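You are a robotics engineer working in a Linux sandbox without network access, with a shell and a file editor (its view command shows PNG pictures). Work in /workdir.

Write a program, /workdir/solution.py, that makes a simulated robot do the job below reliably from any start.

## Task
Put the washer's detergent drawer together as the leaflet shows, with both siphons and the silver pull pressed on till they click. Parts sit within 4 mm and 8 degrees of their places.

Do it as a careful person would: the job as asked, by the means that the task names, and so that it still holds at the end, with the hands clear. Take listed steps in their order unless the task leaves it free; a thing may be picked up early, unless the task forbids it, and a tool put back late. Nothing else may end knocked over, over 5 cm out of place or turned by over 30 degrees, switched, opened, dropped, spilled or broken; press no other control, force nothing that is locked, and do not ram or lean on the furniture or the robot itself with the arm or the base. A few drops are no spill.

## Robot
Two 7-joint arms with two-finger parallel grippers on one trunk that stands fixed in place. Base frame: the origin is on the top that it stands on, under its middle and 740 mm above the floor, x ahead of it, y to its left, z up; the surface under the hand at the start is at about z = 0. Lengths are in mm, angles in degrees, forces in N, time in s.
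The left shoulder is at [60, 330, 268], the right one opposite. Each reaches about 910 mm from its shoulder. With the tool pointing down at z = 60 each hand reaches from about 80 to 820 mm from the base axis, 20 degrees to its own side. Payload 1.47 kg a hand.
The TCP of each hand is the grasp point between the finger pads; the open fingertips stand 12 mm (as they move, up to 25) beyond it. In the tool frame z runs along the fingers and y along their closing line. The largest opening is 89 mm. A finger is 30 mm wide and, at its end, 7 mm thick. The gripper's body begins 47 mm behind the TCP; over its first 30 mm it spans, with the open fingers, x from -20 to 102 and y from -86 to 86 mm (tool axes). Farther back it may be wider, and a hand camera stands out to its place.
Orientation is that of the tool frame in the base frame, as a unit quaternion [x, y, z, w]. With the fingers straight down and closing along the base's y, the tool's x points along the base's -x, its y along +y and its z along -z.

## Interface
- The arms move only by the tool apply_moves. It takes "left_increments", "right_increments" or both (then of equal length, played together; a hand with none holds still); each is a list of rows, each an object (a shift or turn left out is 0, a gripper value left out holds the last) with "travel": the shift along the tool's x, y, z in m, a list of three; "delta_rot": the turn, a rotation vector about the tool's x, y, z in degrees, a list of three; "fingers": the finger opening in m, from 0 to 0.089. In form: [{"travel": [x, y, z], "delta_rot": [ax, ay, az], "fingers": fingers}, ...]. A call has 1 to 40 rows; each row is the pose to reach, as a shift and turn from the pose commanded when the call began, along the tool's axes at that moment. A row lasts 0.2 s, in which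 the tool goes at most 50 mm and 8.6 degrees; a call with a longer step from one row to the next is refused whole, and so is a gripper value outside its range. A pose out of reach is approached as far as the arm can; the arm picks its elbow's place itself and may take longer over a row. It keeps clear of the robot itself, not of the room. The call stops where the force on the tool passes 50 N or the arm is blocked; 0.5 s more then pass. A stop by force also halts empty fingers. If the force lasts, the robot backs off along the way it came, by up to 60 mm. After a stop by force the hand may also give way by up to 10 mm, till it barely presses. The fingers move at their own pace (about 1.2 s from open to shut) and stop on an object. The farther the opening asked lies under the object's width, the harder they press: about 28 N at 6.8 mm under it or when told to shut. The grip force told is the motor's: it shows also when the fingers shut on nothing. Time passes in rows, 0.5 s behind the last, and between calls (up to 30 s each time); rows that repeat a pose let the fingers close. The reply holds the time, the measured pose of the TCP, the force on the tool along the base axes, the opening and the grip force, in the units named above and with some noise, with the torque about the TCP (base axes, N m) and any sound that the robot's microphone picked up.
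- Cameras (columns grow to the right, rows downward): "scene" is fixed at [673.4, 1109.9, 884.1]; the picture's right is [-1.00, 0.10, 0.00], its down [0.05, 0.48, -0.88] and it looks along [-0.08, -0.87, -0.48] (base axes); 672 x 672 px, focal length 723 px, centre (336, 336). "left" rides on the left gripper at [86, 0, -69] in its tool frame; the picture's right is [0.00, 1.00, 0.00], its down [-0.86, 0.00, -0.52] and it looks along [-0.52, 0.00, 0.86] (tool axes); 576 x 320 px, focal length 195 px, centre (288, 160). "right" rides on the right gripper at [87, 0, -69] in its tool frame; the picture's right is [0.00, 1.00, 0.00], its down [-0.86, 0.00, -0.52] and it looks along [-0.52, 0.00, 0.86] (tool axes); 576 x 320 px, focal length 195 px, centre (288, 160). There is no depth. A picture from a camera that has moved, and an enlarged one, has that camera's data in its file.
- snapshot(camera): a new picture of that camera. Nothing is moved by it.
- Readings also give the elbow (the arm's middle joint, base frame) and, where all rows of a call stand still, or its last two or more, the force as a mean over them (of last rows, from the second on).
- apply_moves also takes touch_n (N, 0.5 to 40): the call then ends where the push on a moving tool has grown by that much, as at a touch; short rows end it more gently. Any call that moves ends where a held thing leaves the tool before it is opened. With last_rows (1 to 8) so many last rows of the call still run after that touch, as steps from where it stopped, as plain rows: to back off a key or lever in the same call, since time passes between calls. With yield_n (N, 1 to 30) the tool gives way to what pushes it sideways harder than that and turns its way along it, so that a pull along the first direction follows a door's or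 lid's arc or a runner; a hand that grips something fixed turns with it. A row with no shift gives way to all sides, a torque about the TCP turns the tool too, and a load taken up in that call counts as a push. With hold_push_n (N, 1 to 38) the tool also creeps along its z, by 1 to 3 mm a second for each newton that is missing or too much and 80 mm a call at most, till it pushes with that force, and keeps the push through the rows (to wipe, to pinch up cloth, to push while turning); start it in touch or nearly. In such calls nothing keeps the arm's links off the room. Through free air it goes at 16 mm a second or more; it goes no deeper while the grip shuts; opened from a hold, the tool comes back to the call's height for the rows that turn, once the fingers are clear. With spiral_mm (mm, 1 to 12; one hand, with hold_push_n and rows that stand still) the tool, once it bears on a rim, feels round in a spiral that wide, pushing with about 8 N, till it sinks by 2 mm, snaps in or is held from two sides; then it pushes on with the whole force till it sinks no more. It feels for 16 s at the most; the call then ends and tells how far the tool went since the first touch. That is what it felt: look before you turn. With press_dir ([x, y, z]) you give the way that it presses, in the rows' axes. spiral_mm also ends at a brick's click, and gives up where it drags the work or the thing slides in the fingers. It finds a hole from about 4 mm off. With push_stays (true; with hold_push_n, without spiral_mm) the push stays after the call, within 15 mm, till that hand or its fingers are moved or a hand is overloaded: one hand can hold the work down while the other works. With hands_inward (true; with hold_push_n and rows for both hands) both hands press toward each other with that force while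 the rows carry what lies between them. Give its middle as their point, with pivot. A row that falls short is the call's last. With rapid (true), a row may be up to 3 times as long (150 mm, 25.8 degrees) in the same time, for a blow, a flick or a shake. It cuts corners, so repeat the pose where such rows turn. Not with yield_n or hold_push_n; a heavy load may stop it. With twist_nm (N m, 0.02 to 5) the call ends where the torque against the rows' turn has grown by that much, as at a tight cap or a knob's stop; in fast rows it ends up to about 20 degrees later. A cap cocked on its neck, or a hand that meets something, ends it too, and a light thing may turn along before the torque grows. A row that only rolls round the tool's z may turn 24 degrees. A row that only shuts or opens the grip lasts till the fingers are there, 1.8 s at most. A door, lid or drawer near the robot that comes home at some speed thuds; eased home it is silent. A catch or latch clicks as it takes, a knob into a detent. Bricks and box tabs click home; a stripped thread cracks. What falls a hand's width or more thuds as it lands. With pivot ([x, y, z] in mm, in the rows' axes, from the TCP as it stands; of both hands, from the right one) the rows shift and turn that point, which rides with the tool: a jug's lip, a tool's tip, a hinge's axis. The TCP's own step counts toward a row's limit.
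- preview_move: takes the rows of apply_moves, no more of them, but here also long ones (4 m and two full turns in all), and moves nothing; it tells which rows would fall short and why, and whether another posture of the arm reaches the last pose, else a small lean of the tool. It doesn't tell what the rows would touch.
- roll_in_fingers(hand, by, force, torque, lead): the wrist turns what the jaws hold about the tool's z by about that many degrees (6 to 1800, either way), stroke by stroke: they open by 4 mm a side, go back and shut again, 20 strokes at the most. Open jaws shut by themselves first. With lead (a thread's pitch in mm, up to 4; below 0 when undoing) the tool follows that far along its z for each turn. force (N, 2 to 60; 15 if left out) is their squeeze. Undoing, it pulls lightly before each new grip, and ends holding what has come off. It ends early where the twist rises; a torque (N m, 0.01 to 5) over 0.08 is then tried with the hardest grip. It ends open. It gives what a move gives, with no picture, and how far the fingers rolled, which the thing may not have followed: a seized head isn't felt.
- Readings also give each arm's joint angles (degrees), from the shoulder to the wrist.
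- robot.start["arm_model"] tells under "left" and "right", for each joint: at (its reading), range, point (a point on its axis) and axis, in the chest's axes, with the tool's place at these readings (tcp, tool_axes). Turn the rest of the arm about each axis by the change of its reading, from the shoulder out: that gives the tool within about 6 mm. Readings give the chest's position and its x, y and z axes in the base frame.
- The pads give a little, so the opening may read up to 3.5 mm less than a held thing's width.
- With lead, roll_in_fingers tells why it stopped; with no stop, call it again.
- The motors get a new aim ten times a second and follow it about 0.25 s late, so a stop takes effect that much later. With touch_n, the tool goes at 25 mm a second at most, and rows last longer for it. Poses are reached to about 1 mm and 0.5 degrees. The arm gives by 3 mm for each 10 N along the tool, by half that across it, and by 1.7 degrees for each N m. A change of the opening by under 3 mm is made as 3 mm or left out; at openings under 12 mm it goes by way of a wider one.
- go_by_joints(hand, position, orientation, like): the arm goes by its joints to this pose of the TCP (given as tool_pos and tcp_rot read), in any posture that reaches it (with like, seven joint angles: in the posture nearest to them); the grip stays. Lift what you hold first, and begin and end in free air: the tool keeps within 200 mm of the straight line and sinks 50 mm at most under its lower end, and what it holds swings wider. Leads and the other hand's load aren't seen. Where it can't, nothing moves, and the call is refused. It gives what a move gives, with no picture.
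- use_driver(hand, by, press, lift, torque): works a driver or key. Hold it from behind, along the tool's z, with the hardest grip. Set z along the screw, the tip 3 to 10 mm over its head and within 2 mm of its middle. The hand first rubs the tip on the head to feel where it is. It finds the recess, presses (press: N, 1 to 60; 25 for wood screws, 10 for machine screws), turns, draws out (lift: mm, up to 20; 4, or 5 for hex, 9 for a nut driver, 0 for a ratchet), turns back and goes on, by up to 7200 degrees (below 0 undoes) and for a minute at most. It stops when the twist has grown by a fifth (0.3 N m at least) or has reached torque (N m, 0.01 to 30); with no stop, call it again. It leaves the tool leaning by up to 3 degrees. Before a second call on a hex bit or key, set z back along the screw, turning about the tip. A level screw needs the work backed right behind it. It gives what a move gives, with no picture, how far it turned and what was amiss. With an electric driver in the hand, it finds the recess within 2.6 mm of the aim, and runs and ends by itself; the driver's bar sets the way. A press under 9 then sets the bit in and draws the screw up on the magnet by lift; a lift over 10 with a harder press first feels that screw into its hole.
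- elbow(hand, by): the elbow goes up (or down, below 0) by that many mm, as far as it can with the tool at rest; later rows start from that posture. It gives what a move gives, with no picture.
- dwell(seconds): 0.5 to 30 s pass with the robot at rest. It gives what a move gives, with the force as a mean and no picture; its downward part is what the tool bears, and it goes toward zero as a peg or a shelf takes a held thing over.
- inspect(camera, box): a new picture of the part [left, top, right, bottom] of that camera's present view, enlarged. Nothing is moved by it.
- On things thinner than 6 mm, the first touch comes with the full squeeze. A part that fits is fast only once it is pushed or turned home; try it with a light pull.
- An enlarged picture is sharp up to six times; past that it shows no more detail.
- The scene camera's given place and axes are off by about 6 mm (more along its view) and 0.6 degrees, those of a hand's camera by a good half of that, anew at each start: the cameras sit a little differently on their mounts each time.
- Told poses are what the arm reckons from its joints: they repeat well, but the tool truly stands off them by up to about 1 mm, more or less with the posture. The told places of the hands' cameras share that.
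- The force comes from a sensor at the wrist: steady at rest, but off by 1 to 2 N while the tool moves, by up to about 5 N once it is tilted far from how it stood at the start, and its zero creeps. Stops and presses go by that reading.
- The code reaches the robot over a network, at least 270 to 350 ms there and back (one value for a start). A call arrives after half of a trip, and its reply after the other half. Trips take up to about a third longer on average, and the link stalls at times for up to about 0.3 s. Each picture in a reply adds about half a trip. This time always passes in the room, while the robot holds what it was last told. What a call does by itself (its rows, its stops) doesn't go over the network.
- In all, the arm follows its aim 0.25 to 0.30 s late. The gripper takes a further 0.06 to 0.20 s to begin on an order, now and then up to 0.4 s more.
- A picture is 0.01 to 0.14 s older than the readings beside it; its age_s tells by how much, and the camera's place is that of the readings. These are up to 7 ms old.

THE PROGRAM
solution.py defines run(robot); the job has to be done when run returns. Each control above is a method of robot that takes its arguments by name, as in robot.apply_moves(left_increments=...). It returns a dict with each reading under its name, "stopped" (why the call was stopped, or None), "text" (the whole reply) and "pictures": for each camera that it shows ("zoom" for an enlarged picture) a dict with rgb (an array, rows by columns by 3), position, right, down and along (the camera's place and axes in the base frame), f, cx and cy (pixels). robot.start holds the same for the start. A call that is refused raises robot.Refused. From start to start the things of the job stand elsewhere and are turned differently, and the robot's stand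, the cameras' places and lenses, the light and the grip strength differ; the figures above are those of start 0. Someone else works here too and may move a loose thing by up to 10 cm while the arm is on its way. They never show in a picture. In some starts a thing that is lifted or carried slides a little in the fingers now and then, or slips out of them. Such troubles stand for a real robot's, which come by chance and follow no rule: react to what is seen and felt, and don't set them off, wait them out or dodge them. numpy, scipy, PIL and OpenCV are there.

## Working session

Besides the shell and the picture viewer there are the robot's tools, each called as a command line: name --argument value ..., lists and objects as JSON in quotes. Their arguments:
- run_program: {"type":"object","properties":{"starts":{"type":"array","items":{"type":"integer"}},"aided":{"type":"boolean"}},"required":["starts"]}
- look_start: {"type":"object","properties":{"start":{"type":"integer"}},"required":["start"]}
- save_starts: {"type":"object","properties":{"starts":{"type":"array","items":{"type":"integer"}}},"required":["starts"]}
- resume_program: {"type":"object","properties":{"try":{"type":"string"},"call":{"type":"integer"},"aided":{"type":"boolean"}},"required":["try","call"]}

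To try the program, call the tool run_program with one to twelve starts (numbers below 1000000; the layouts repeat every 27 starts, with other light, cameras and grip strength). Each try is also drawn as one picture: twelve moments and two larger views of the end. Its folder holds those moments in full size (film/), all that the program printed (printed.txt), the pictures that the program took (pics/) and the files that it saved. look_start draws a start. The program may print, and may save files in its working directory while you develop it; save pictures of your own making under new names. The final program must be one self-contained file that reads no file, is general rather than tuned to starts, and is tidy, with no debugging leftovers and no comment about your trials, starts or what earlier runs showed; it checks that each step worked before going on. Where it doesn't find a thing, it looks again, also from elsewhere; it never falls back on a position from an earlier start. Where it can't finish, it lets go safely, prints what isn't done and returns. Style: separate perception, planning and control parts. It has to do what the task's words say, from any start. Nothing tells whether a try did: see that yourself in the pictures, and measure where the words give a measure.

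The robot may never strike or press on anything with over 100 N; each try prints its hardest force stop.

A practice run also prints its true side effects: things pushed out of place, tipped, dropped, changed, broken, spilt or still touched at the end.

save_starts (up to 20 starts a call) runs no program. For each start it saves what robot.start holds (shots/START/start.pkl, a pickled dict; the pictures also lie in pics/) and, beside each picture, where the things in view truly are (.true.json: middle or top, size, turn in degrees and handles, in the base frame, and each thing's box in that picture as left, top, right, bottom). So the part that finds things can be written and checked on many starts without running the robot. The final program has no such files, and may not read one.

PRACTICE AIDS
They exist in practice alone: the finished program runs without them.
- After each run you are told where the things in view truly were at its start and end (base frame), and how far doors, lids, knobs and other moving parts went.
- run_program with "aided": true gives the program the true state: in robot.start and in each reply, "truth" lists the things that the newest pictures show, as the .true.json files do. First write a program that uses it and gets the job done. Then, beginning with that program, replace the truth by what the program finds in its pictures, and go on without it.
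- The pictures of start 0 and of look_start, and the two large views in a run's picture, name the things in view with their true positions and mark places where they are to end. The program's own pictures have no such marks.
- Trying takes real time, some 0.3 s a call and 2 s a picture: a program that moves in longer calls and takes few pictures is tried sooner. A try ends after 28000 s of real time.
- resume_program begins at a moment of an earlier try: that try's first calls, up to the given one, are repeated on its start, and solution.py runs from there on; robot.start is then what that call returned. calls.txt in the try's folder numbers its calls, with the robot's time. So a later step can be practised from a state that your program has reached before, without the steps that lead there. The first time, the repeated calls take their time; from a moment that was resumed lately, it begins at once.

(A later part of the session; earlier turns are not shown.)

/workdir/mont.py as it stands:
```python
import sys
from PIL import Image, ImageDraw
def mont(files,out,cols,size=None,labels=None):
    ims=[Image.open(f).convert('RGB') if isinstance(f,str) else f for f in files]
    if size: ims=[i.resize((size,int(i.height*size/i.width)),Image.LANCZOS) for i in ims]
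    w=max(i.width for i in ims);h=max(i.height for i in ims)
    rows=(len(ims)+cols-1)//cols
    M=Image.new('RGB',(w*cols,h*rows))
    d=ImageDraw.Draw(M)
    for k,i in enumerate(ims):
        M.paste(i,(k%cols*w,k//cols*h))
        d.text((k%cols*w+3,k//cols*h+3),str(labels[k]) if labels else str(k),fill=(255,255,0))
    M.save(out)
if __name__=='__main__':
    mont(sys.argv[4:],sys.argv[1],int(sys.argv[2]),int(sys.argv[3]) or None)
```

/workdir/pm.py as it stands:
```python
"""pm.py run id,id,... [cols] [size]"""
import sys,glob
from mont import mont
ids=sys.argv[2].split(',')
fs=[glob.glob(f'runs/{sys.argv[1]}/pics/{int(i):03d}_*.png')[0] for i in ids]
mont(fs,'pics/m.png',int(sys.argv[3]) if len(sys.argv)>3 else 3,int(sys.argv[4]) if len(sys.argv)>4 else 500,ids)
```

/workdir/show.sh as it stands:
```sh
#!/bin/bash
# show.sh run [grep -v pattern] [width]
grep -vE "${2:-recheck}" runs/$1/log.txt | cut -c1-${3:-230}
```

View /workdir/runs/038_start1039/film.png

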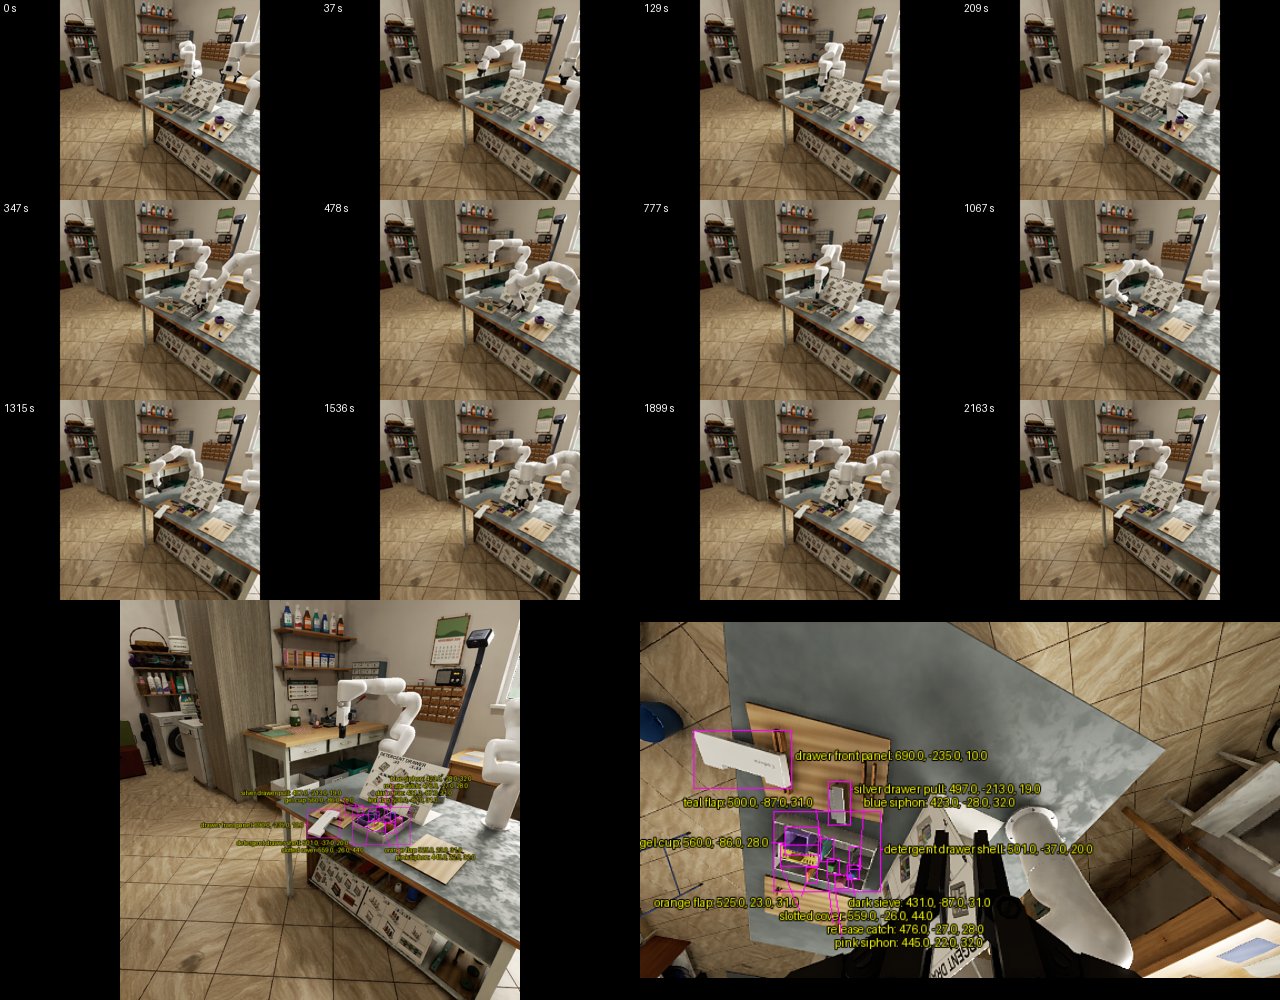

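```bash
cd /workdir; export OMP_NUM_THREADS=1 OPENBLAS_NUM_THREADS=1; python - <<'E'
s=open('ver30.py').read(); i=s.index('D={'); j=s.index('S=dict')
D='''D={
1032:"560 -37 20 91;559 -88 31 91;492 -89 31 91;584 23 31 91;620 -87 28 91;618 -26 44 -89;534 -27 28 -88;679 -34 36 91;482 -29 32 0;504 22 32 0;689 -34 60 91",
1033:"521 -23 20 96;525 -73 31 96;458 -80 31 96;539 39 31 -83;585 -65 28 96;578 -7 44 96;495 -16 28 -83;640 -10 36 96;443 -22 32 0;460 30 32 0;649 -9 60 96",
1034:"531 22 20 91;530 -28 31 91;462 -29 31 91;555 83 31 91;590 -27 28 91;589 34 44 -89;506 32 28 -89;650 24 36 91;453 30 32 0;475 81 32 0;660 25 60 91",
1035:"571 -66 20 165;619 -81 31 165;600 -146 31 165;520 -26 31 -15;635 -23 28 165;576 -8 44 -15;555 -88 28 -15;602 49 36 165;541 -139 32 0;499 -104 32 0;604 58 60 165",
1036:"542 44 20 102;550 -6 31 101;484 -20 31 101;554 108 31 101;609 7 28 101;597 65 44 102;516 48 28 102;658 68 36 102;464 38 32 0;476 91 32 0;668 70 60 102",
1037:"519 -73 20 88;516 -123 31 88;447 -120 31 88;546 -14 31 88;575 -126 28 88;577 -65 44 -92;494 -62 28 88;638 -77 36 88;441 -61 32 0;466 -11 32 0;648 -77 60 88",
1038:"524 32 20 102;533 -18 31 103;466 -33 31 103;536 96 31 102;592 -4 28 -77;578 54 44 102;498 36 28 103;640 57 36 102;445 25 32 0;457 78 32 0;649 59 60 102",
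1040:"539 93 20 89;536 43 31 89;468 44 31 89;565 153 31 89;597 42 28 89;598 103 44 -91;514 104 28 89;658 92 36 89;461 104 32 0;485 154 32 0;668 92 60 89",
1046:"538 -264 20 91;537 -313 31 91;469 -315 31 92;561 -203 31 91;597 -313 28 91;595 -251 44 91;512 -254 28 -88;657 -260 36 91;459 -256 32 0;481 -205 32 0;666 -260 60 91"}
'''
open('ver38.py','w').write(s[:i]+D+s[j:])
E
python ver38.py; cat rp.py; cat runs/038_start1039/printed.txt | cut -c1-150 | head -8; sed -n 560,720p runs/038_start1039/calls.txt | awk '{printf "%s:%s:%s ", $1,$2,substr($4,1,4)} END{print ""}'; ls runs/038_start1039/pics | grep png | tr '\n' ' ' | cut -c1-6000 | tail -c 3500
```

```text
1032 worst 2.3 mm (pull), turn 1 deg
1033 worst 2.0 mm (cup), turn 1 deg
1034 worst 2.3 mm (pull), turn 0 deg
1035 worst 1.4 mm (pull), turn 0 deg
1036 worst 1.9 mm (pull), turn 1 deg
1037 worst 2.2 mm (pull), turn 0 deg
1038 worst 1.6 mm (sieve), turn 1 deg
1040 worst 2.4 mm (pull), turn 0 deg
1046 worst 2.2 mm (panel), turn 1 deg
"""replay of an unaided run's pictures, with the calibration of a dev run of the same start"""
exec(open('off.py').read())
import json
def cam(p): return pose(p['position'],Rotation.from_matrix(np.array([p['right'],p['down'],p['along']]).T).as_matrix())
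def replay(run,dev,k=0):
    global job,sc,A,L,Rr,view,pics
    st=pickle.load(open(sorted(glob.glob(f'runs/{dev}/state_*.pkl'),key=lambda f:int(f.split('_')[-1][:-4]))[k],'rb')) if glob.glob(f'runs/{dev}/state_*.pkl') else None
    if st is None:
        Lg,T=pickle.load(open(f'runs/{dev}/log.pkl','rb'))
    class R: start=st['start'] if st else pickle.load(open(f'shots/{run.split("start")[1]}/start.pkl','rb'))
    job=Job(R); sc=job.scene; A=job.arms; L,Rr=A.hands
    if st:
        for t in (sc.leaflet,*sc.boards,sc.shell,*sc.parts): t.pose,t.fitted=st['things'][t.name]
        for h in A.hands: h.mount,h.white,h.home,h.tool,h.joints,h.width=st['hands'][h.name]; h.joints=h.home; h.tool=h.arm.forward(h.home)[0]
    else:
        for t in (sc.leaflet,*sc.boards,sc.shell,*sc.parts): t.pose=Lg[-1]['poses'].get(t.name)
        for h in A.hands:
            z=[z for z in Lg if z['hand']==h.name][-1]; h.mount,h.white=z['mount'],z['white']
        for h in A.hands: A.choose_home(h)
        for h in A.hands: h.joints=h.home; h.tool=h.arm.forward(h.home)[0]
    C={n:inverse(pose(R.start[n+'_tool_pos'],Rotation.from_quat(R.start[n+'_tcp_rot']).as_matrix()))@cam(R.start['pictures'][n]) for n in ('left','right')}
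    pics={int(f.split('/')[-1].split('_')[0]):f for f in sorted(glob.glob(f'runs/{run}/pics/*.png'))}
    def view(i,width=14,hand=None):
        f=pics[i]; p=json.load(open(f[:-3]+'json')); p['rgb']=np.array(Image.open(f).convert('RGB'))
        n=hand or ('left' if 'left' in f else 'right'); H=L if n=='left' else Rr
        h=FH(n); h.mount,h.white=H.mount,H.white; h.tool=cam(p)@inverse(C[n]); h.width=width
        return View(p,h)
The pink siphon: it has swung round in the fingers.
The release catch: the approach was stopped in row 5 (right hand): the force on the tool changed by as much as was asked; the commanded pose now lies 
The release catch: the swing was stopped (right hand): the held thing left the tool; the commanded pose is now the measured one.
The front panel: the swing was stopped (right hand): the held thing left the tool; the commanded pose is now the measured one.
The front panel: the lift was stopped in row 4 (right hand): the held thing left the tool; the commanded pose is now the measured one.
The front panel: the front panel isn't to be seen.
The front panel: the front panel isn't to be seen.
The front panel: the front panel isn't to be seen.
560:1139.9:go_b 561:1140.2:snap 562:1143.2:go_b 563:1143.5:snap 564:1146.2:go_b 565:1146.5:snap 566:1149.4:go_b 567:1149.7:snap 568:1159.0:go_b 569:1159.3:insp 570:1161.4:go_b 571:1161.7:insp 572:1163.4:go_b 573:1163.7:insp 574:1169.3:go_b 575:1171.5:go_b 576:1174.7:go_b 577:1175.0:snap 578:1178.6:go_b 579:1178.9:snap 580:1182.1:go_b 581:1182.4:snap 582:1185.7:go_b 583:1187.2:go_b 584:1187.5:snap 585:1190.4:go_b 586:1190.7:snap 587:1192.6:go_b 588:1192.9:snap 589:1195.8:go_b 590:1196.1:snap 591:1198.7:go_b 592:1199.1:snap 593:1202.5:go_b 594:1202.8:snap 595:1204.6:go_b 596:1206.8:go_b 597:1209.9:go_b 598:1210.2:snap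 599:1213.2:go_b 600:1213.6:snap 601:1217.0:go_b 602:1217.3:snap 603:1219.6:go_b 604:1221.6:go_b 605:1221.9:snap 606:1224.8:go_b 607:1225.1:snap 608:1228.3:go_b 609:1228.6:snap 610:1246.8:go_b 611:1247.2:insp 612:1249.0:go_b 613:1249.3:insp 614:1251.6:go_b 615:1251.9:insp 616:1258.5:go_b 617:1258.8:insp 618:1260.7:go_b 619:1261.0:insp 620:1263.3:go_b 621:1263.6:insp 622:1270.7:go_b 623:1271.0:snap 624:1272.8:go_b 625:1273.2:snap 626:1275.5:go_b 627:1275.9:snap 628:1281.0:go_b 629:1281.3:insp 630:1284.0:go_b 631:1284.3:insp 632:1286.6:go_b 633:1286.9:insp 634:1292.9:go_b 635:1295.1:go_b 636:1298.2:go_b 637:1298.6:snap 638:1301.1:go_b 639:1301.5:snap 640:1304.5:go_b 641:1304.9:snap 642:1308.1:go_b 643:1309.7:go_b 644:1310.1:snap 645:1312.6:go_b 646:1312.9:snap 647:1314.8:go_b 648:1315.1:snap 649:1317.4:go_b 650:1317.8:snap 651:1320.5:go_b 652:1320.8:snap 653:1324.4:go_b 654:1324.8:snap 655:1334.2:go_b 656:1335.3:appl 657:1335.6:insp 658:1338.3:go_b 659:1338.6:insp 660:1341.0:go_b 661:1341.3:insp 662:1348.4:go_b 663:1351.0:go_b 664:1351.3:snap 665:1354.1:go_b 666:1354.4:snap 667:1356.8:go_b 668:1357.1:snap 669:1359.5:go_b 670:1361.9:go_b 671:1362.2:snap 672:1365.0:go_b 673:1365.3:snap 674:1368.0:go_b 675:1368.3:snap 676:1370.4:go_b 677:1370.7:snap 678:1373.5:go_b 679:1373.8:snap 680:1376.4:go_b 681:1376.7:snap 682:1380.1:go_b 683:1382.1:go_b 684:1384.4:go_b 685:1384.7:snap 686:1388.5:go_b 687:1388.8:snap 688:1391.5:go_b 689:1391.8:snap 690:1394.2:go_b 691:1397.0:go_b 692:1397.4:snap 693:1400.4:go_b 694:1400.7:snap 695:1404.7:go_b 696:1405.0:snap 697:1423.2:go_b 698:1423.5:insp 699:1425.3:go_b 700:1425.6:insp 701:1428.0:go_b 702:1428.3:insp 703:1434.4:go_b 704:1434.7:insp 705:1437.3:go_b 706:1437.6:insp 707:1439.9:go_b 708:1440.2:insp 709:1446.9:go_b 710:1447.2:snap 711:1449.9:go_b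 712:1450.2:snap 713:1451.9:go_b 714:1452.2:snap 715:1457.1:go_b 716:1457.5:insp 717:1460.0:go_b 718:1460.4:insp 719:1462.7:go_b 720:1463.1:insp 
352_zoom.png 354_zoom.png 355_left.png 356_right.png 360_zoom.png 364_zoom.png 370_zoom.png 371_zoom.png 374_zoom.png 375_zoom.png 382_zoom.png 383_zoom.png 390_zoom.png 392_zoom.png 394_zoom.png 395_right.png 396_left.png 400_zoom.png 404_zoom.png 408_zoom.png 409_zoom.png 412_zoom.png 413_zoom.png 420_zoom.png 421_zoom.png 424_zoom.png 426_zoom.png 428_zoom.png 429_right.png 430_left.png 434_zoom.png 438_zoom.png 444_zoom.png 445_zoom.png 448_zoom.png 449_zoom.png 455_zoom.png 456_zoom.png 460_zoom.png 462_zoom.png 464_zoom.png 465_left.png 466_right.png 471_zoom.png 475_zoom.png 482_zoom.png 483_zoom.png 486_zoom.png 487_left.png 493_zoom.png 494_zoom.png 497_zoom.png 499_zoom.png 501_zoom.png 502_left.png 503_right.png 507_zoom.png 512_zoom.png 518_zoom.png 519_zoom.png 522_zoom.png 523_zoom.png 529_zoom.png 530_zoom.png 535_zoom.png 537_zoom.png 539_zoom.png 540_right.png 541_left.png 545_zoom.png 549_right.png 556_zoom.png 558_zoom.png 560_zoom.png 561_right.png 562_left.png 566_zoom.png 572_zoom.png 576_zoom.png 579_zoom.png 581_zoom.png 583_right.png 585_right.png 588_right.png 590_zoom.png 592_zoom.png 594_zoom.png 598_left.png 601_left.png 603_left.png 606_right.png 608_right.png 610_right.png 612_right.png 614_right.png 616_right.png 618_zoom.png 620_zoom.png 622_zoom.png 626_left.png 628_left.png 630_left.png 634_right.png 636_right.png 638_right.png 640_right.png 642_right.png 644_right.png 648_left.png 650_left.png 652_left.png 655_right.png 657_right.png 659_right.png 661_zoom.png 664_zoom.png 666_zoom.png 668_zoom.png 670_zoom.png 672_zoom.png 674_right.png 676_right.png 678_right.png 680_zoom.png 682_zoom.png 684_zoom.png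 688_left.png 690_left.png 692_left.png 695_right.png 697_right.png 700_right.png 702_right.png 704_right.png 706_right.png 709_zoom.png 711_zoom.png 713_zoom.png 716_left.png 718_left.png 720_left.png 723_right.png 725_right.png 727_right.png 729_right.png 731_right.png 733_right.png 738_left.png 740_left.png 742_left.png 745_right.png 747_right.png 749_right.png 751_zoom.png 753_zoom.png 755_zoom.png 757_zoom.png 759_zoom.png 761_zoom.png 763_right.png 765_right.png 767_right.png 769_zoom.png 772_zoom.png 774_zoom.png 778_left.png 780_left.png 782_left.png 785_right.png 787_right.png 789_right.png 791_right.png 794_right.png 796_right.png 798_zoom.png 800_zoom.png 802_zoom.png 806_left.png 808_left.png 810_left.png 813_right.png 815_right.png 817_right.png 819_right.png 821_right.png 823_right.png 827_left.png 829_left.png 831_left.png 834_right.png 836_right.png 838_right.png 840_zoom.png 842_zoom.png 844_zoom.png 847_zoom.png 849_zoom.png 851_zoom.png 853_right.png 855_right.png 857_right.png 859_zoom.png 861_zoom.png 863_zoom.png 867_left.png 869_left.png 871_left.png 874_right.png 876_right.png 878_right.png 880_right.png 883_right.png 885_right.png 887_zoom.png 889_zoom.png 891_zoom.png 895_left.png 897_left.png 899_left.png 902_right.png 904_right.png 906_right.png 908_right.png 910_right.png 912_right.png 916_left.png 918_left.png 920_left.png 923_right.png 925_right.png 927_right.png 930_zoom.png 932_zoom.png 935_zoom.png 937_zoom.png 939_zoom.png 941_zoom.png 943_right.png 945_right.png 947_right.png 949_zoom.png 951_zoom.png 953_zoom.png 957_left.png 959_left.png 961_left.png 964_right.png 966_right.png 968_right.png 970_right.png 972_right.png 974_right.png 976_zoom.png 978_zoom.png 980_zoom.png 985_left.png 987_left.png 989_left.png 992_right.png 994_right.png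 996_right.png 998_right.png 
```

```bash
cd /workdir; python pm.py 038_start1039 556,558,560,566,572,576,579,581,583,585,588,590,592,594,618 3 560; sed -n 530,560p runs/038_start1039/calls.txt | awk '{printf "%s:%s:%s ", $1,$2,substr($4,1,4)} END{print ""}'
```

```text
530:1079.8:appl 531:1080.1:insp 532:1082.1:go_b 533:1082.4:insp 534:1088.0:go_b 535:1088.4:snap 536:1091.3:go_b 537:1091.6:snap 538:1095.7:go_b 539:1099.3:go_b 540:1099.7:snap 541:1104.0:go_b 542:1104.3:insp 543:1107.5:go_b 544:1107.8:insp 545:1110.4:go_b 546:1110.7:insp 547:1118.3:go_b 548:1120.8:go_b 549:1122.8:appl 550:1123.2:snap 551:1125.9:go_b 552:1126.2:snap 553:1128.6:go_b 554:1129.0:snap 555:1131.5:go_b 556:1133.2:go_b 557:1133.5:snap 558:1136.9:go_b 559:1137.2:snap 560:1139.9:go_b 
```

View /workdir/pics/m.png

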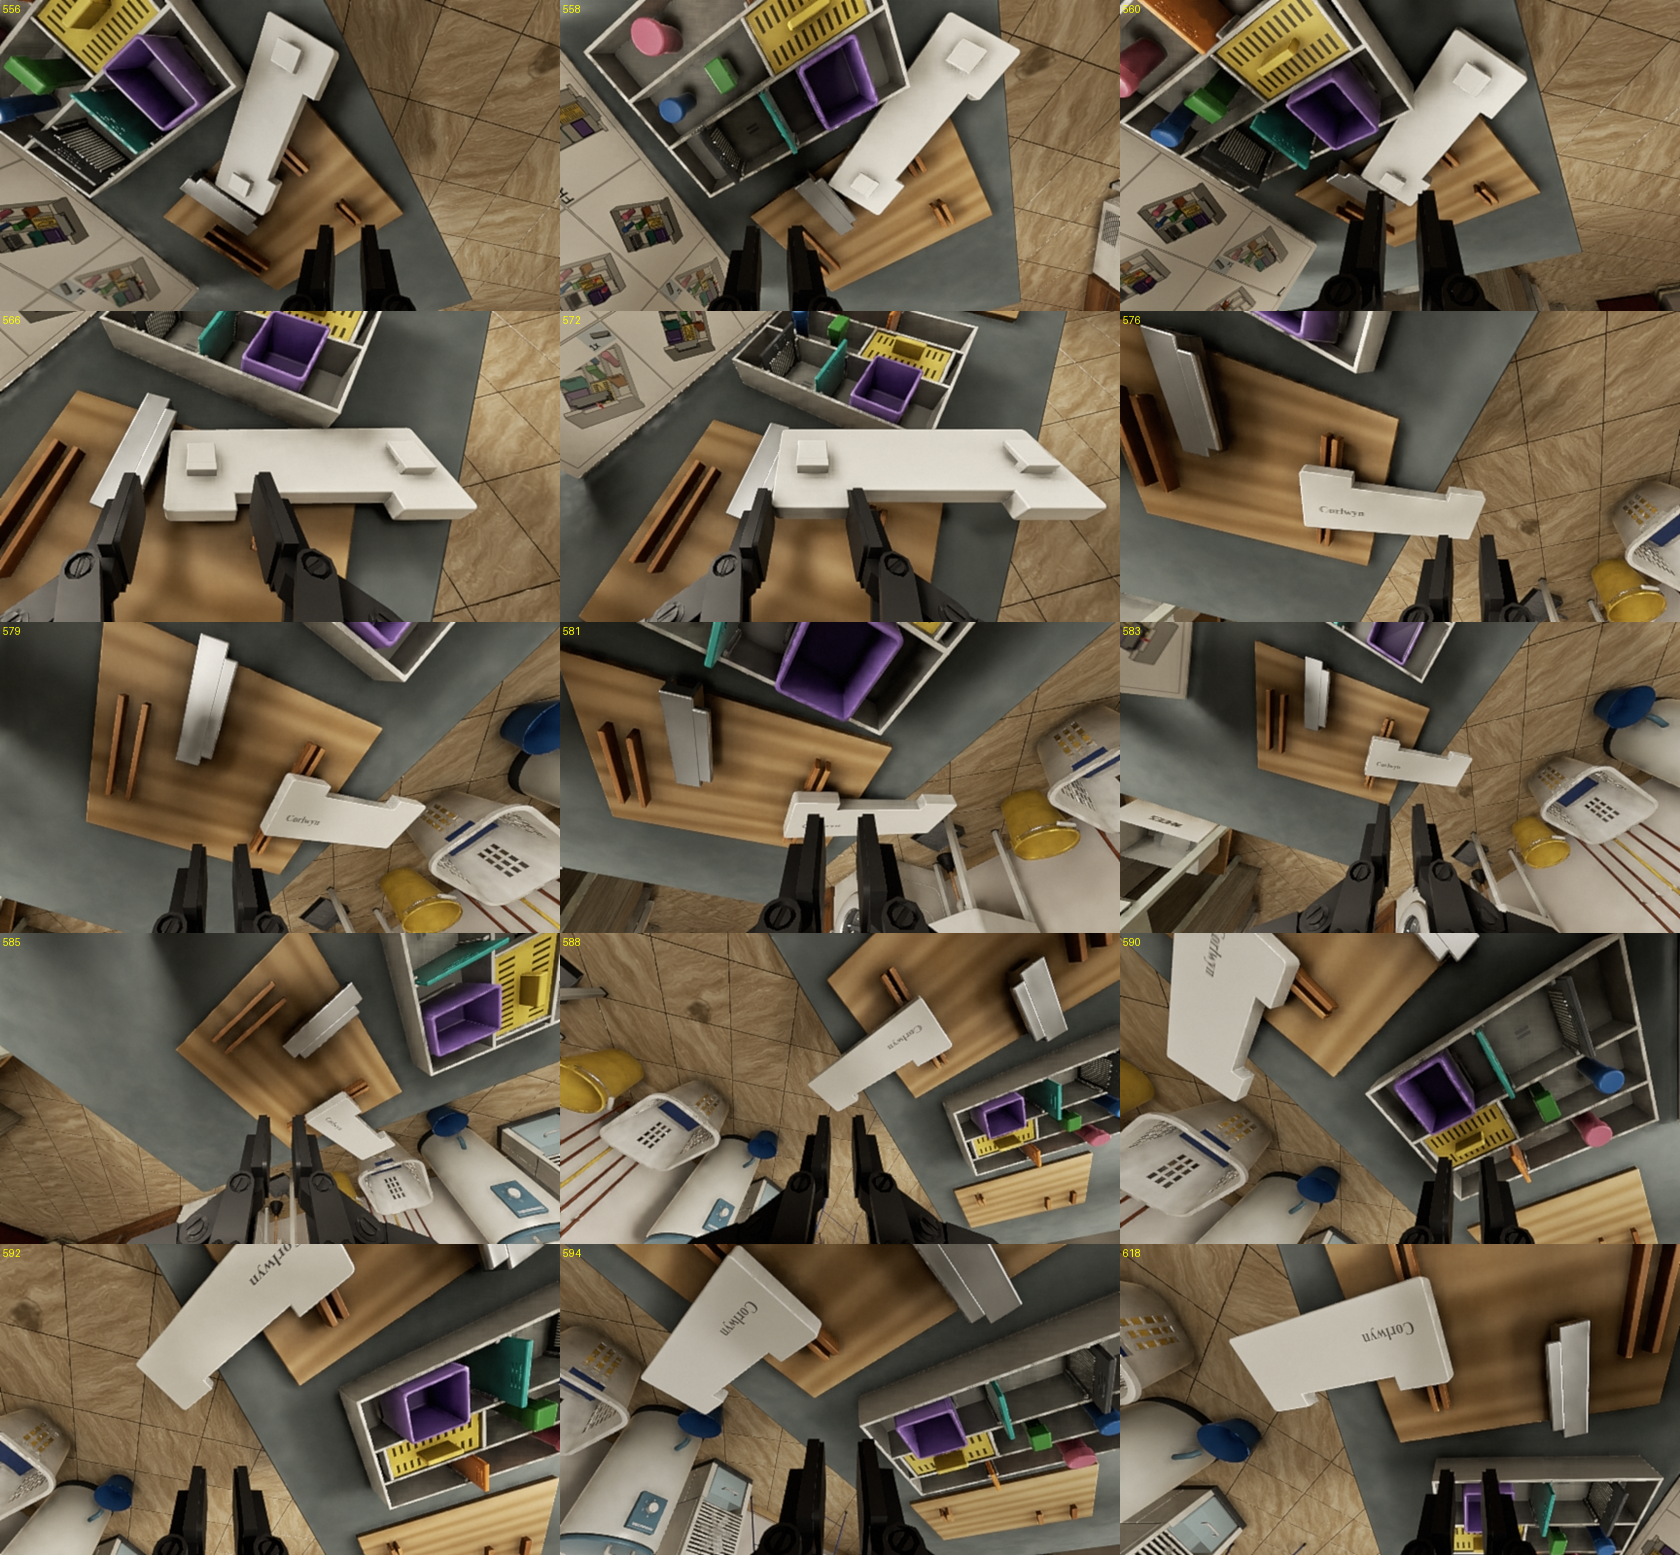

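```bash
cd /workdir; python build.py dev
```

```text
2653 lines
```

run_program --starts '[1033,1038,1035,1039]' --aided true

```text
start 1033: the program ran to its end; ended at 1232 s after 640 calls; force stops 0; side effects: none; picture: runs/039_start1033/film.png
truly, at the start (base frame, mm): detergent drawer shell middle [521.0, -24.0, 20.0], turned 96.0 degrees; teal flap middle [610.0, -209.0, 35.0], turned 93.0 degrees; dark sieve middle [614.0, -309.0, 35.0], turned 93.0 degrees; orange flap middle [605.0, 188.0, 35.0], turned 89.0 degrees; gel cup middle [446.0, 172.0, 32.0], turned -136.0 degrees; slotted cover middle [447.0, 290.0, 27.0], turned 89.0 degrees; release catch middle [643.0, 263.0, 32.0], turned -5.0 degrees; drawer front panel middle [438.0, -267.0, 43.0], turned 93.0 degrees; blue siphon middle [566.0, 240.0, 18.0], turned 31.0 degrees; pink siphon middle [520.0, 232.0, 20.0], turned -98.0 degrees; silver drawer pull middle [488.0, -263.0, 19.0], turned 97.0 degrees; insert board middle [521.0, 239.0, 11.0], turned 89.0 degrees; panel board middle [537.0, -263.0, 11.0], turned 93.0 degrees; detergent drawer leaflet middle [212.0, -26.0, 133.0], turned 91.0 degrees
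truly, at the end (base frame, mm): detergent drawer shell middle [522.0, -22.0, 20.0], turned 96.0 degrees; teal flap middle [525.0, -71.0, 31.0], turned -84.0 degrees; dark sieve middle [457.0, -78.0, 31.0], turned -84.0 degrees; orange flap middle [541.0, 40.0, 31.0], turned 96.0 degrees; gel cup middle [585.0, -65.0, 28.0], turned 96.0 degrees; slotted cover middle [579.0, -6.0, 44.0], turned 96.0 degrees; release catch middle [496.0, -14.0, 28.0], turned -84.0 degrees; drawer front panel middle [641.0, -10.0, 36.0], turned 96.0 degrees; blue siphon middle [443.0, -19.0, 32.0], turned 31.0 degrees; pink siphon middle [461.0, 33.0, 32.0], turned 172.0 degrees; silver drawer pull middle [650.0, -9.0, 60.0], turned 96.0 degrees
[198] The release catch: the lift was stopped in row 6 (left hand): the held thing left the tool; the commanded pose is now the measured one.
[290] The teal flap: the lift was stopped in row 5 (right hand): the held thing left the tool; the commanded pose is now the measured one.
[640] The drawer is put together.
[640] TRUE worst 1.8 mm silver pull, 2 deg; off: [] real 1609s

start 1038: the program ran to its end; ended at 1113 s after 611 calls; force stops 0; side effects: none; picture: runs/039_start1038/film.png
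truly, at the start (base frame, mm): detergent drawer shell middle [526.0, 29.0, 20.0], turned 101.0 degrees; teal flap middle [614.0, -149.0, 35.0], turned 92.0 degrees; dark sieve middle [618.0, -249.0, 35.0], turned 92.0 degrees; orange flap middle [609.0, 230.0, 35.0], turned 88.0 degrees; gel cup middle [477.0, 222.0, 32.0], turned -32.0 degrees; slotted cover middle [456.0, 305.0, 25.0], turned 86.0 degrees; release catch middle [643.0, 246.0, 32.0], turned -31.0 degrees; drawer front panel middle [426.0, -208.0, 43.0], turned -86.0 degrees; blue siphon middle [574.0, 266.0, 18.0], turned -19.0 degrees; pink siphon middle [622.0, 317.0, 20.0], turned -15.0 degrees; silver drawer pull middle [538.0, -230.0, 19.0], turned 167.0 degrees; detergent drawer leaflet middle [215.0, -20.0, 133.0], turned 95.0 degrees; insert board middle [527.0, 284.0, 11.0], turned 88.0 degrees; panel board middle [541.0, -202.0, 11.0], turned 92.0 degrees
truly, at the end (base frame, mm): detergent drawer shell middle [528.0, 26.0, 20.0], turned 101.0 degrees; teal flap middle [536.0, -23.0, 31.0], turned 101.0 degrees; dark sieve middle [469.0, -36.0, 31.0], turned 101.0 degrees; orange flap middle [541.0, 90.0, 31.0], turned 101.0 degrees; gel cup middle [595.0, -12.0, 28.0], turned -78.0 degrees; slotted cover middle [583.0, 48.0, 44.0], turned 102.0 degrees; release catch middle [502.0, 32.0, 28.0], turned -78.0 degrees; drawer front panel middle [645.0, 49.0, 36.0], turned 101.0 degrees; blue siphon middle [450.0, 21.0, 32.0], turned 47.0 degrees; pink siphon middle [463.0, 75.0, 32.0], turned 32.0 degrees; silver drawer pull middle [655.0, 51.0, 60.0], turned 101.0 degrees
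[189] The release catch: it doesn't find its way in.
[215] The release catch: it doesn't find its way in.
[611] The drawer is put together.
[611] TRUE worst 2.6 mm silver pull, 2 deg; off: [] real 1515s

start 1035: the program ran to its end; ended at 1203 s after 603 calls; force stops 0; side effects: none; picture: runs/039_start1035/film.png
truly, at the start (base frame, mm): detergent drawer shell middle [568.0, -64.0, 20.0], turned 164.0 degrees; teal flap middle [605.0, -270.0, 35.0], turned 90.0 degrees; dark sieve middle [605.0, -370.0, 35.0], turned 90.0 degrees; orange flap middle [615.0, 145.0, 35.0], turned 90.0 degrees; gel cup middle [445.0, 145.0, 32.0], turned 90.0 degrees; slotted cover middle [437.0, 240.0, 27.0], turned 18.0 degrees; release catch middle [690.0, 323.0, 7.0], turned 126.0 degrees; drawer front panel middle [388.0, -434.0, 35.0], turned 134.0 degrees; blue siphon middle [612.0, 215.0, 18.0], turned -149.0 degrees; pink siphon middle [577.0, 148.0, 20.0], turned 61.0 degrees; silver drawer pull middle [544.0, -288.0, 19.0], turned -91.0 degrees; panel board middle [530.0, -320.0, 11.0], turned 90.0 degrees; detergent drawer leaflet middle [201.0, -40.0, 133.0], turned 78.0 degrees; insert board middle [530.0, 195.0, 11.0], turned 90.0 degrees
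truly, at the end (base frame, mm): detergent drawer shell middle [570.0, -65.0, 20.0], turned 165.0 degrees; teal flap middle [618.0, -80.0, 31.0], turned 164.0 degrees; dark sieve middle [600.0, -146.0, 31.0], turned 164.0 degrees; orange flap middle [518.0, -25.0, 31.0], turned -16.0 degrees; gel cup middle [633.0, -23.0, 28.0], turned 165.0 degrees; slotted cover middle [576.0, -7.0, 44.0], turned -16.0 degrees; release catch middle [554.0, -87.0, 28.0], turned 165.0 degrees; drawer front panel middle [602.0, 49.0, 36.0], turned 165.0 degrees; blue siphon middle [540.0, -138.0, 32.0], turned 49.0 degrees; pink siphon middle [498.0, -103.0, 32.0], turned 104.0 degrees; silver drawer pull middle [604.0, 59.0, 60.0], turned 165.0 degrees; detergent drawer leaflet middle [201.0, -41.0, 133.0], turned 79.0 degrees; panel board middle [530.0, -320.0, 11.0], turned 90.0 degrees
[603] The drawer is put together.
[603] TRUE worst 1.8 mm silver pull, 2 deg; off: [] real 1715s

start 1039: the program ran to its end; ended at 1338 s after 704 calls; force stops 0; side effects: none; picture: runs/039_start1039/film.png
truly, at the start (base frame, mm): detergent drawer shell middle [498.0, -35.0, 20.0], turned 90.0 degrees; teal flap middle [610.0, -209.0, 35.0], turned 99.0 degrees; dark sieve middle [626.0, -308.0, 35.0], turned 99.0 degrees; orange flap middle [615.0, 195.0, 35.0], turned 90.0 degrees; gel cup middle [449.0, 219.0, 32.0], turned 144.0 degrees; slotted cover middle [455.0, 295.0, 27.0], turned 90.0 degrees; release catch middle [545.0, 108.0, 7.0], turned 30.0 degrees; drawer front panel middle [542.0, -372.0, 43.0], turned -52.0 degrees; blue siphon middle [608.0, 300.0, 18.0], turned 129.0 degrees; pink siphon middle [580.0, 233.0, 20.0], turned -43.0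 degrees; silver drawer pull middle [504.0, -212.0, 19.0], turned 100.0 degrees; detergent drawer leaflet middle [235.0, -108.0, 133.0], turned 85.0 degrees; panel board middle [544.0, -271.0, 11.0], turned 99.0 degrees; insert board middle [530.0, 245.0, 11.0], turned 90.0 degrees
truly, at the end (base frame, mm): detergent drawer shell middle [493.0, -33.0, 20.0], turned 90.0 degrees; teal flap middle [491.0, -83.0, 31.0], turned -90.0 degrees; dark sieve middle [423.0, -84.0, 31.0], turned 90.0 degrees; orange flap middle [517.0, 26.0, 31.0], turned 90.0 degrees; gel cup middle [551.0, -82.0, 28.0], turned 90.0 degrees; slotted cover middle [552.0, -23.0, 44.0], turned 90.0 degrees; release catch middle [467.0, -24.0, 28.0], turned 90.0 degrees; drawer front panel middle [612.0, -33.0, 36.0], turned 90.0 degrees; blue siphon middle [415.0, -23.0, 32.0], turned -6.0 degrees; pink siphon middle [438.0, 27.0, 32.0], turned 23.0 degrees; silver drawer pull middle [622.0, -33.0, 60.0], turned 90.0 degrees
[201] The release catch: the approach was stopped in row 5 (right hand): the force on the tool changed by as much as was asked; the commanded pose now lies on the row's line, as far along as the tool got.
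[224] The release catch: the approach was stopped in row 5 (right hand): the force on the tool changed by as much as was asked; the commanded pose now lies on the row's line, as far along as the tool got.
[247] The release catch: the approach was stopped in row 5 (right hand): the force on the tool changed by as much as was asked; the commanded pose now lies on the row's line, as far along as the tool got.
[360] The teal flap: the lift was stopped in row 5 (right hand): the held thing left the tool; the commanded pose is now the measured one.
[380] The teal flap: the lift was stopped in row 6 (right hand): the held thing left the tool; the commanded pose is now the measured one.
[397] The teal flap: the lift was stopped in row 6 (right hand): the held thing left the tool; the commanded pose is now the measured one.
[704] The drawer is put together.
[704] TRUE worst 2.1 mm silver pull, 2 deg; off: [] real 1923s
```

```bash
cd /workdir; for s in 1038 1039; do ./show.sh 039_start$s 'recheck|in view' 190 | sed -n '/CHECKPOINT release/,/CHECKPOINT orange/p'; echo; done
```

```text
[157 v54 338s] CHECKPOINT release catch real 547s
[164 v57 348s] find release catch 38 0.74 [2.39 2.39 2.39 2.39] |T d=[-0.8 0.3 0. ] tilt 1/0 dyaw -2.6
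[166 v59 348s] plan left to seat cost 3.0 grip 0.0 w16 pick tilt 1 camup False open 32 c1.8 | place tilt 0 open 32 drop 0 c1.2
[170 v60 358s] confirm release catch 0.75 [ 0.44 0.15 -0.23 0.03 -0.28 0.62] |T d=[-0.4 0.4 -0.2] tilt 1/0 dyaw -1.9
[171 v60 361s] settled 1 [0.21 0.03 0.38]
[172 v60 364s] down [-0.11 -0.21 0.08 0.25 0.18 -0.32]
[173 v60 366s] shut 15.90 [-0.2 -0.2 0.3]
[175 v61 368s] held 0.85 15.90 [-1.57 -0.18 1.5 -0.65 0.55 0.22] |T d=[-0.9 0.8 -1.7] tilt 0/0 dyaw 0.2
[180 v62 373s] held 0.85 15.90 [-0.27 0.55 -0.05 0.51 0.52 -0.16] |T d=[-0.8 2.5 -1.4] tilt 1/1 dyaw -0.2
[181 v63 373s] follow shell 0.60 [ 0.04 -0.3 0.12 0. -0.01 0.1 ] |T d=[-0.8 -0.1 0.6] tilt 0/0 dyaw -0.2
[183 v63 379s] settled 2 [0.36 0.75 0.31]
[184 v64 379s] held 0.84 15.90 [-0.42 0.34 0.02 -0.04 0.69 -0.06] |T d=[-0.6 2.8 -1.3] tilt 1/1 dyaw -0.3
[185 v65 379s] follow shell 0.60 [ 0.09 -0.28 0.06 0.01 -0.01 0.1 ] |T d=[-0.7 -0.4 0.7] tilt 0/0 dyaw -0.1
[188 v65 386s] settled 3 [0.25 0.08 0.47]
[189 v65 390s] in 25.49 [ 0. -0.2 0.5] [ 0.19 0.28 -25.49 -0.18 0.02 -0.37]
[189 v65 390s] PRINT The release catch: it doesn't find its way in.
[202 v68 406s] find shell 130 0.53 [1.96 1.96 1.19 1.15] |T d=[-0.2 -0. 0. ] tilt 0/0 dyaw -0.3
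[205 v71 406s] held 0.86 15.90 [ 0.08 0.87 -0.17 0.59 -0.26 -0.14] |T d=[-0. 2.3 -1.3] tilt 15/15 dyaw -0.2
[208 v72 414s] held 0.87 15.90 [ 0.11 0.05 0.36 0.12 0.87 -0.04] |T d=[ 0. 2.7 -1.8] tilt 1/1 dyaw -0.3
[209 v73 414s] follow shell 0.58 [-0.29 -0.24 0.11 0. -0.01 0.13] |T d=[-0.4 -0.3 0.1] tilt 0/0 dyaw -0.2
[211 v73 420s] settled 2 [0.73 0.57 0.39]
[212 v74 420s] held 0.85 15.90 [-0.12 0.27 0.07 0.14 0.9 -0.06] |T d=[-0.5 2.4 -2.3] tilt 0/2 dyaw 0.1
[213 v75 420s] follow shell 0.55 [-0.09 -0.21 0.16 0. -0.02 0.12] |T d=[-0.5 -0.5 0.3] tilt 0/0 dyaw -0.1
[214 v75 424s] settled 1 [0.15 0.29 0.07]
[215 v75 427s] in 26.02 [ 0. -0.3 0.5] [ -0.22 0.62 -26.02 0.22 -0.21 0.26]
[215 v75 427s] PRINT The release catch: it doesn't find its way in.
[228 v78 444s] find shell 130 0.54 [1.96 1.96 1.19 1.13] |T d=[-0.1 -0. -0. ] tilt 0/0 dyaw -0.3
[231 v81 444s] held 0.88 15.90 [ 0.08 0.15 -0.76 0.33 -0.24 -0.04] |T d=[ 0.1 2.7 -0.9] tilt 14/15 dyaw -0.1
[234 v82 452s] held 0.86 15.90 [-0.19 0.47 0.31 0.44 0.98 -0.02] |T d=[-0.9 2.6 -2.2] tilt 1/1 dyaw -0.2
[235 v83 452s] follow shell 0.54 [-0.17 -0.09 0.16 0. -0.01 0.09] |T d=[-0.3 -0.1 0.2] tilt 0/0 dyaw -0.2
[237 v83 458s] settled 2 [0.34 0.42 0.45]
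[238 v84 458s] held 0.82 15.90 [-0.07 0.2 -0.38 0.24 -0.13 -0.03] |T d=[-0.1 2.5 -1.6] tilt 1/2 dyaw -0.3
[239 v85 458s] follow shell 0.57 [-0.16 -0. 0.21 0.01 -0.02 0.11] |T d=[-0.5 -0.1 0.4] tilt 0/0 dyaw -0.1
[241 v85 463s] settled 2 [0.1 0.28 0.2 ]
[242 v85 466s] lead 22.54 [ 0. -0.3 0. ] [ 0.41 0.09 -22.54 0.11 0.26 -0.35]
[243 v85 471s] in -1.17 [-0.4 -0.2 0.1] [-0.09 0.27 1.17 0.18 0.34 -0.35]
[246 v86 475s] follow shell 0.59 [ 0.14 -1.9 0.13 0.01 -0.02 0.11] |T d=[-0.3 -0. 0.5] tilt 0/0 dyaw 0.0
[247 v87 475s] glance release catch 0.79 [ 0.12 -0.01 0.72 0.29 -0.18 0.05] |T d=[ 0.2 -0.1 1.2] tilt 0/0 dyaw 0.1
[247 v87 475s] CHECK release catch True [0.14 0.72 0.35]
[247 v87 475s] CHECKPOINT orange flap real 719s

[162 v55 374s] CHECKPOINT release catch real 575s
[170 v58 388s] find release catch 38 0.85 [2.81 2.81 2.81 2.81] |T d=[-0.7 0.1 0.5] tilt 87/87 dyaw 0.5
[172 v60 388s] plan left PASS cost 20.6 grip 6.3 w21 pick tilt 4 open 37 c1.9 skims False
[176 v61 429s] confirm release catch 0.84 [ 0.05 0.27 -0.2 0.29 0.28 0.03] |T d=[-0.7 0.4 0.1] tilt 87/87 dyaw 0.5
[176 v61 429s] settled 0 [0.1 0.37 0.22]
[177 v61 432s] down [-0.37 -0.43 -0.02 -0.36 -0.3 0.44]
[178 v61 434s] shut 21.10 [0. 0.4 0.9]
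[180 v62 436s] held 0.87 21.10 [ 0.2 -0.18 0.29 -0.1 0.05 0.21] |T d=[-1. 0.6 -1.3] tilt 87/87 dyaw -0.2
[180 v62 436s] meeting [453.97 17.54 133.31] [-0.24 -0.71 -0.66] [-0.24 0.71 -0.66] 16 0.00 12.21
[184 v63 442s] held 0.84 21.10 [ 0.28 -0.19 0.18 -0.17 -0.17 0.21] |T d=[-0.3 -0.1 -0.8] tilt 48/48 dyaw 0.8
[188 v64 452s] offered release catch 0.84 [ 0.22 -0.85 -0.65 -1.48 -0.63 -0.92] |T d=[-0.5 -0.6 -0.9] tilt 47/48 dyaw -0.6
[190 v64 456s] over [-0.16 0.63 0.06 -0. 0.12 -0.03] [-1. -0.4 -1.4]
[191 v64 458s] shut 16.00 [-0.6 1.3 0.2]
[194 v65 463s] held 0.78 16.00 [-0.24 1.82 0.14 0.41 1.18 -0.1 ] |T d=[-1.2 -0.6 -1.1] tilt 47/48 dyaw -2.5
[198 v66 471s] held 0.72 16.00 [ 6.12 -2.8 -10.66 -1.78 -5.12 0.28] |T d=[-1.2 5.8 10.1] tilt 5/3 dyaw -0.1
[199 v67 471s] follow shell 0.79 [-0.51 -0.72 0.06 -0. 0. 0.03] |T d=[-1.4 -0.9 0.3] tilt 0/0 dyaw 0.2
[201 v67 480s] PRINT The release catch: the approach was stopped in row 5 (right hand): the force on the tool changed by as much as was asked; the commanded pose now lies on the row's line, 
[215 v70 498s] find shell 130 0.67 [2.37 2.37 1.43 1.31] |T d=[-1.4 -1.2 0. ] tilt 0/0 dyaw 0.2
[218 v73 498s] held 0.77 16.00 [ 0.28 0.28 0.27 0.1 -0.05 0.05] |T d=[-0.7 8.2 7.1] tilt 19/17 dyaw -0.4
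[221 v74 506s] held 0.77 16.00 [ 0.42 -0.56 0.35 0.06 0.24 0.03] |T d=[-1.4 5.2 9.7] tilt 0/3 dyaw -0.8
[222 v75 506s] follow shell 0.73 [-0.12 0.39 0.19 -0. 0. -0.03] |T d=[-1.6 -0.8 0.2] tilt 0/0 dyaw 0.2
[224 v75 512s] PRINT The release catch: the approach was stopped in row 5 (right hand): the force on the tool changed by as much as was asked; the commanded pose now lies on the row's line, 
[238 v78 531s] find shell 130 0.68 [2.39 2.39 1.43 1.42] |T d=[-1.5 -1. 0. ] tilt 0/0 dyaw 0.2
[241 v81 531s] held 0.76 16.00 [ 0.28 -0.29 0.4 0.1 -0.09 0.09] |T d=[-1. 8.1 7.4] tilt 19/17 dyaw -0.2
[244 v82 538s] held 0.75 16.00 [0.39 0.04 0.42 0.04 0.15 0.09] |T d=[-0.8 5.2 10.4] tilt 0/3 dyaw 0.1
[245 v83 538s] follow shell 0.76 [ 0.19 0.04 0.09 -0.01 0. -0.02] |T d=[-1.3 -0.9 0.1] tilt 0/0 dyaw 0.2
[247 v83 545s] PRINT The release catch: the approach was stopped in row 5 (right hand): the force on the tool changed by as much as was asked; the commanded pose now lies on the row's line, 
[252 v84 552s] held 0.73 16.00 [ 0.56 -0.03 0.7 -0.16 -0.45 0.07] |T d=[ 2. 4.3 10.9] tilt 0/2 dyaw -0.2
[254 v84 558s] settled 2 [0.58 0.14 0.35]
[255 v84 563s] set down [ -0.17 -0.4 -11.95 -0.2 0.06 0.09] [-0.5 -0.2 0.3]
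[264 v87 575s] find release catch 38 0.78 [2.69 2.68 2.68 2.68] |T d=[-1. -0.1 0.2] tilt 1/0 dyaw -0.6
[266 v89 575s] plan right to seat cost 2.4 grip 0.1 w16 pick tilt 1 camup False open 32 c1.0 | place tilt 0 open 32 drop 0 c1.3
[270 v90 587s] confirm release catch 0.83 [ 0.1 -0.56 -0.2 -0.25 -0. 0.2 ] |T d=[-0.9 -0.5 0. ] tilt 1/0 dyaw -0.4
[270 v90 587s] settled 0 [0. 0.36 0.29]
[271 v90 590s] down [ 0.01 -0.37 -0.01 -0.17 0.29 -0.2 ]
[272 v90 592s] shut 16.00 [-0.3 0. -0.3]
[274 v91 594s] held 0.73 16.00 [-0.29 -0.29 0.08 0.02 0.25 0.01] |T d=[-1. -0.9 -0.2] tilt 1/1 dyaw -0.1
[279 v92 600s] held 0.84 16.00 [-0.19 -0.68 0.66 -0.45 0.45 0.22] |T d=[-1.1 -1.7 -0.7] tilt 1/0 dyaw -0.1
[280 v93 600s] follow shell 0.77 [-0.38 0.12 0.09 -0.01 0. 0. ] |T d=[-1.6 -0.8 0.2] tilt 0/0 dyaw 0.2
[285 v93 613s] settled 5 [0.39 0.04 0.21]
[286 v94 613s] held 0.85 16.00 [-1.13 -0.56 1.67 -0.32 0.68 0.11] |T d=[-0.9 -1.9 -1.7] tilt 0/0 dyaw 0.0
[287 v95 613s] follow shell 0.78 [ 0.37 0.36 0.11 -0.01 -0. 0.02] |T d=[-1.3 -0.4 0.3] tilt 0/0 dyaw 0.2
[293 v95 626s] settled 5 [0.62 0.97 0.1 ]
[294 v95 630s] lead 21.46 [-0.3 -0.5 0. ] [ -0.12 0.11 -21.46 0.1 0.16 0.15]
[295 v95 634s] in -0.74 [-0.3 -0.2 0. ] [-0.53 0.03 0.74 0.02 0.08 0.15]
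[298 v96 638s] follow shell 0.78 [ 0.2 2.02 0.01 -0.01 0. -0.24] |T d=[-1.1 -0.4 0.3] tilt 0/0 dyaw -0.0
[299 v97 638s] glance release catch 0.86 [-0.16 -0.18 0.68 -0.57 0.11 0.07] |T d=[-1.2 -0.3 1. ] tilt 1/0 dyaw 0.0
[299 v97 638s] CHECK release catch True [0.13 0.68 0.58]
[299 v97 638s] CHECKPOINT orange flap real 1066s
```

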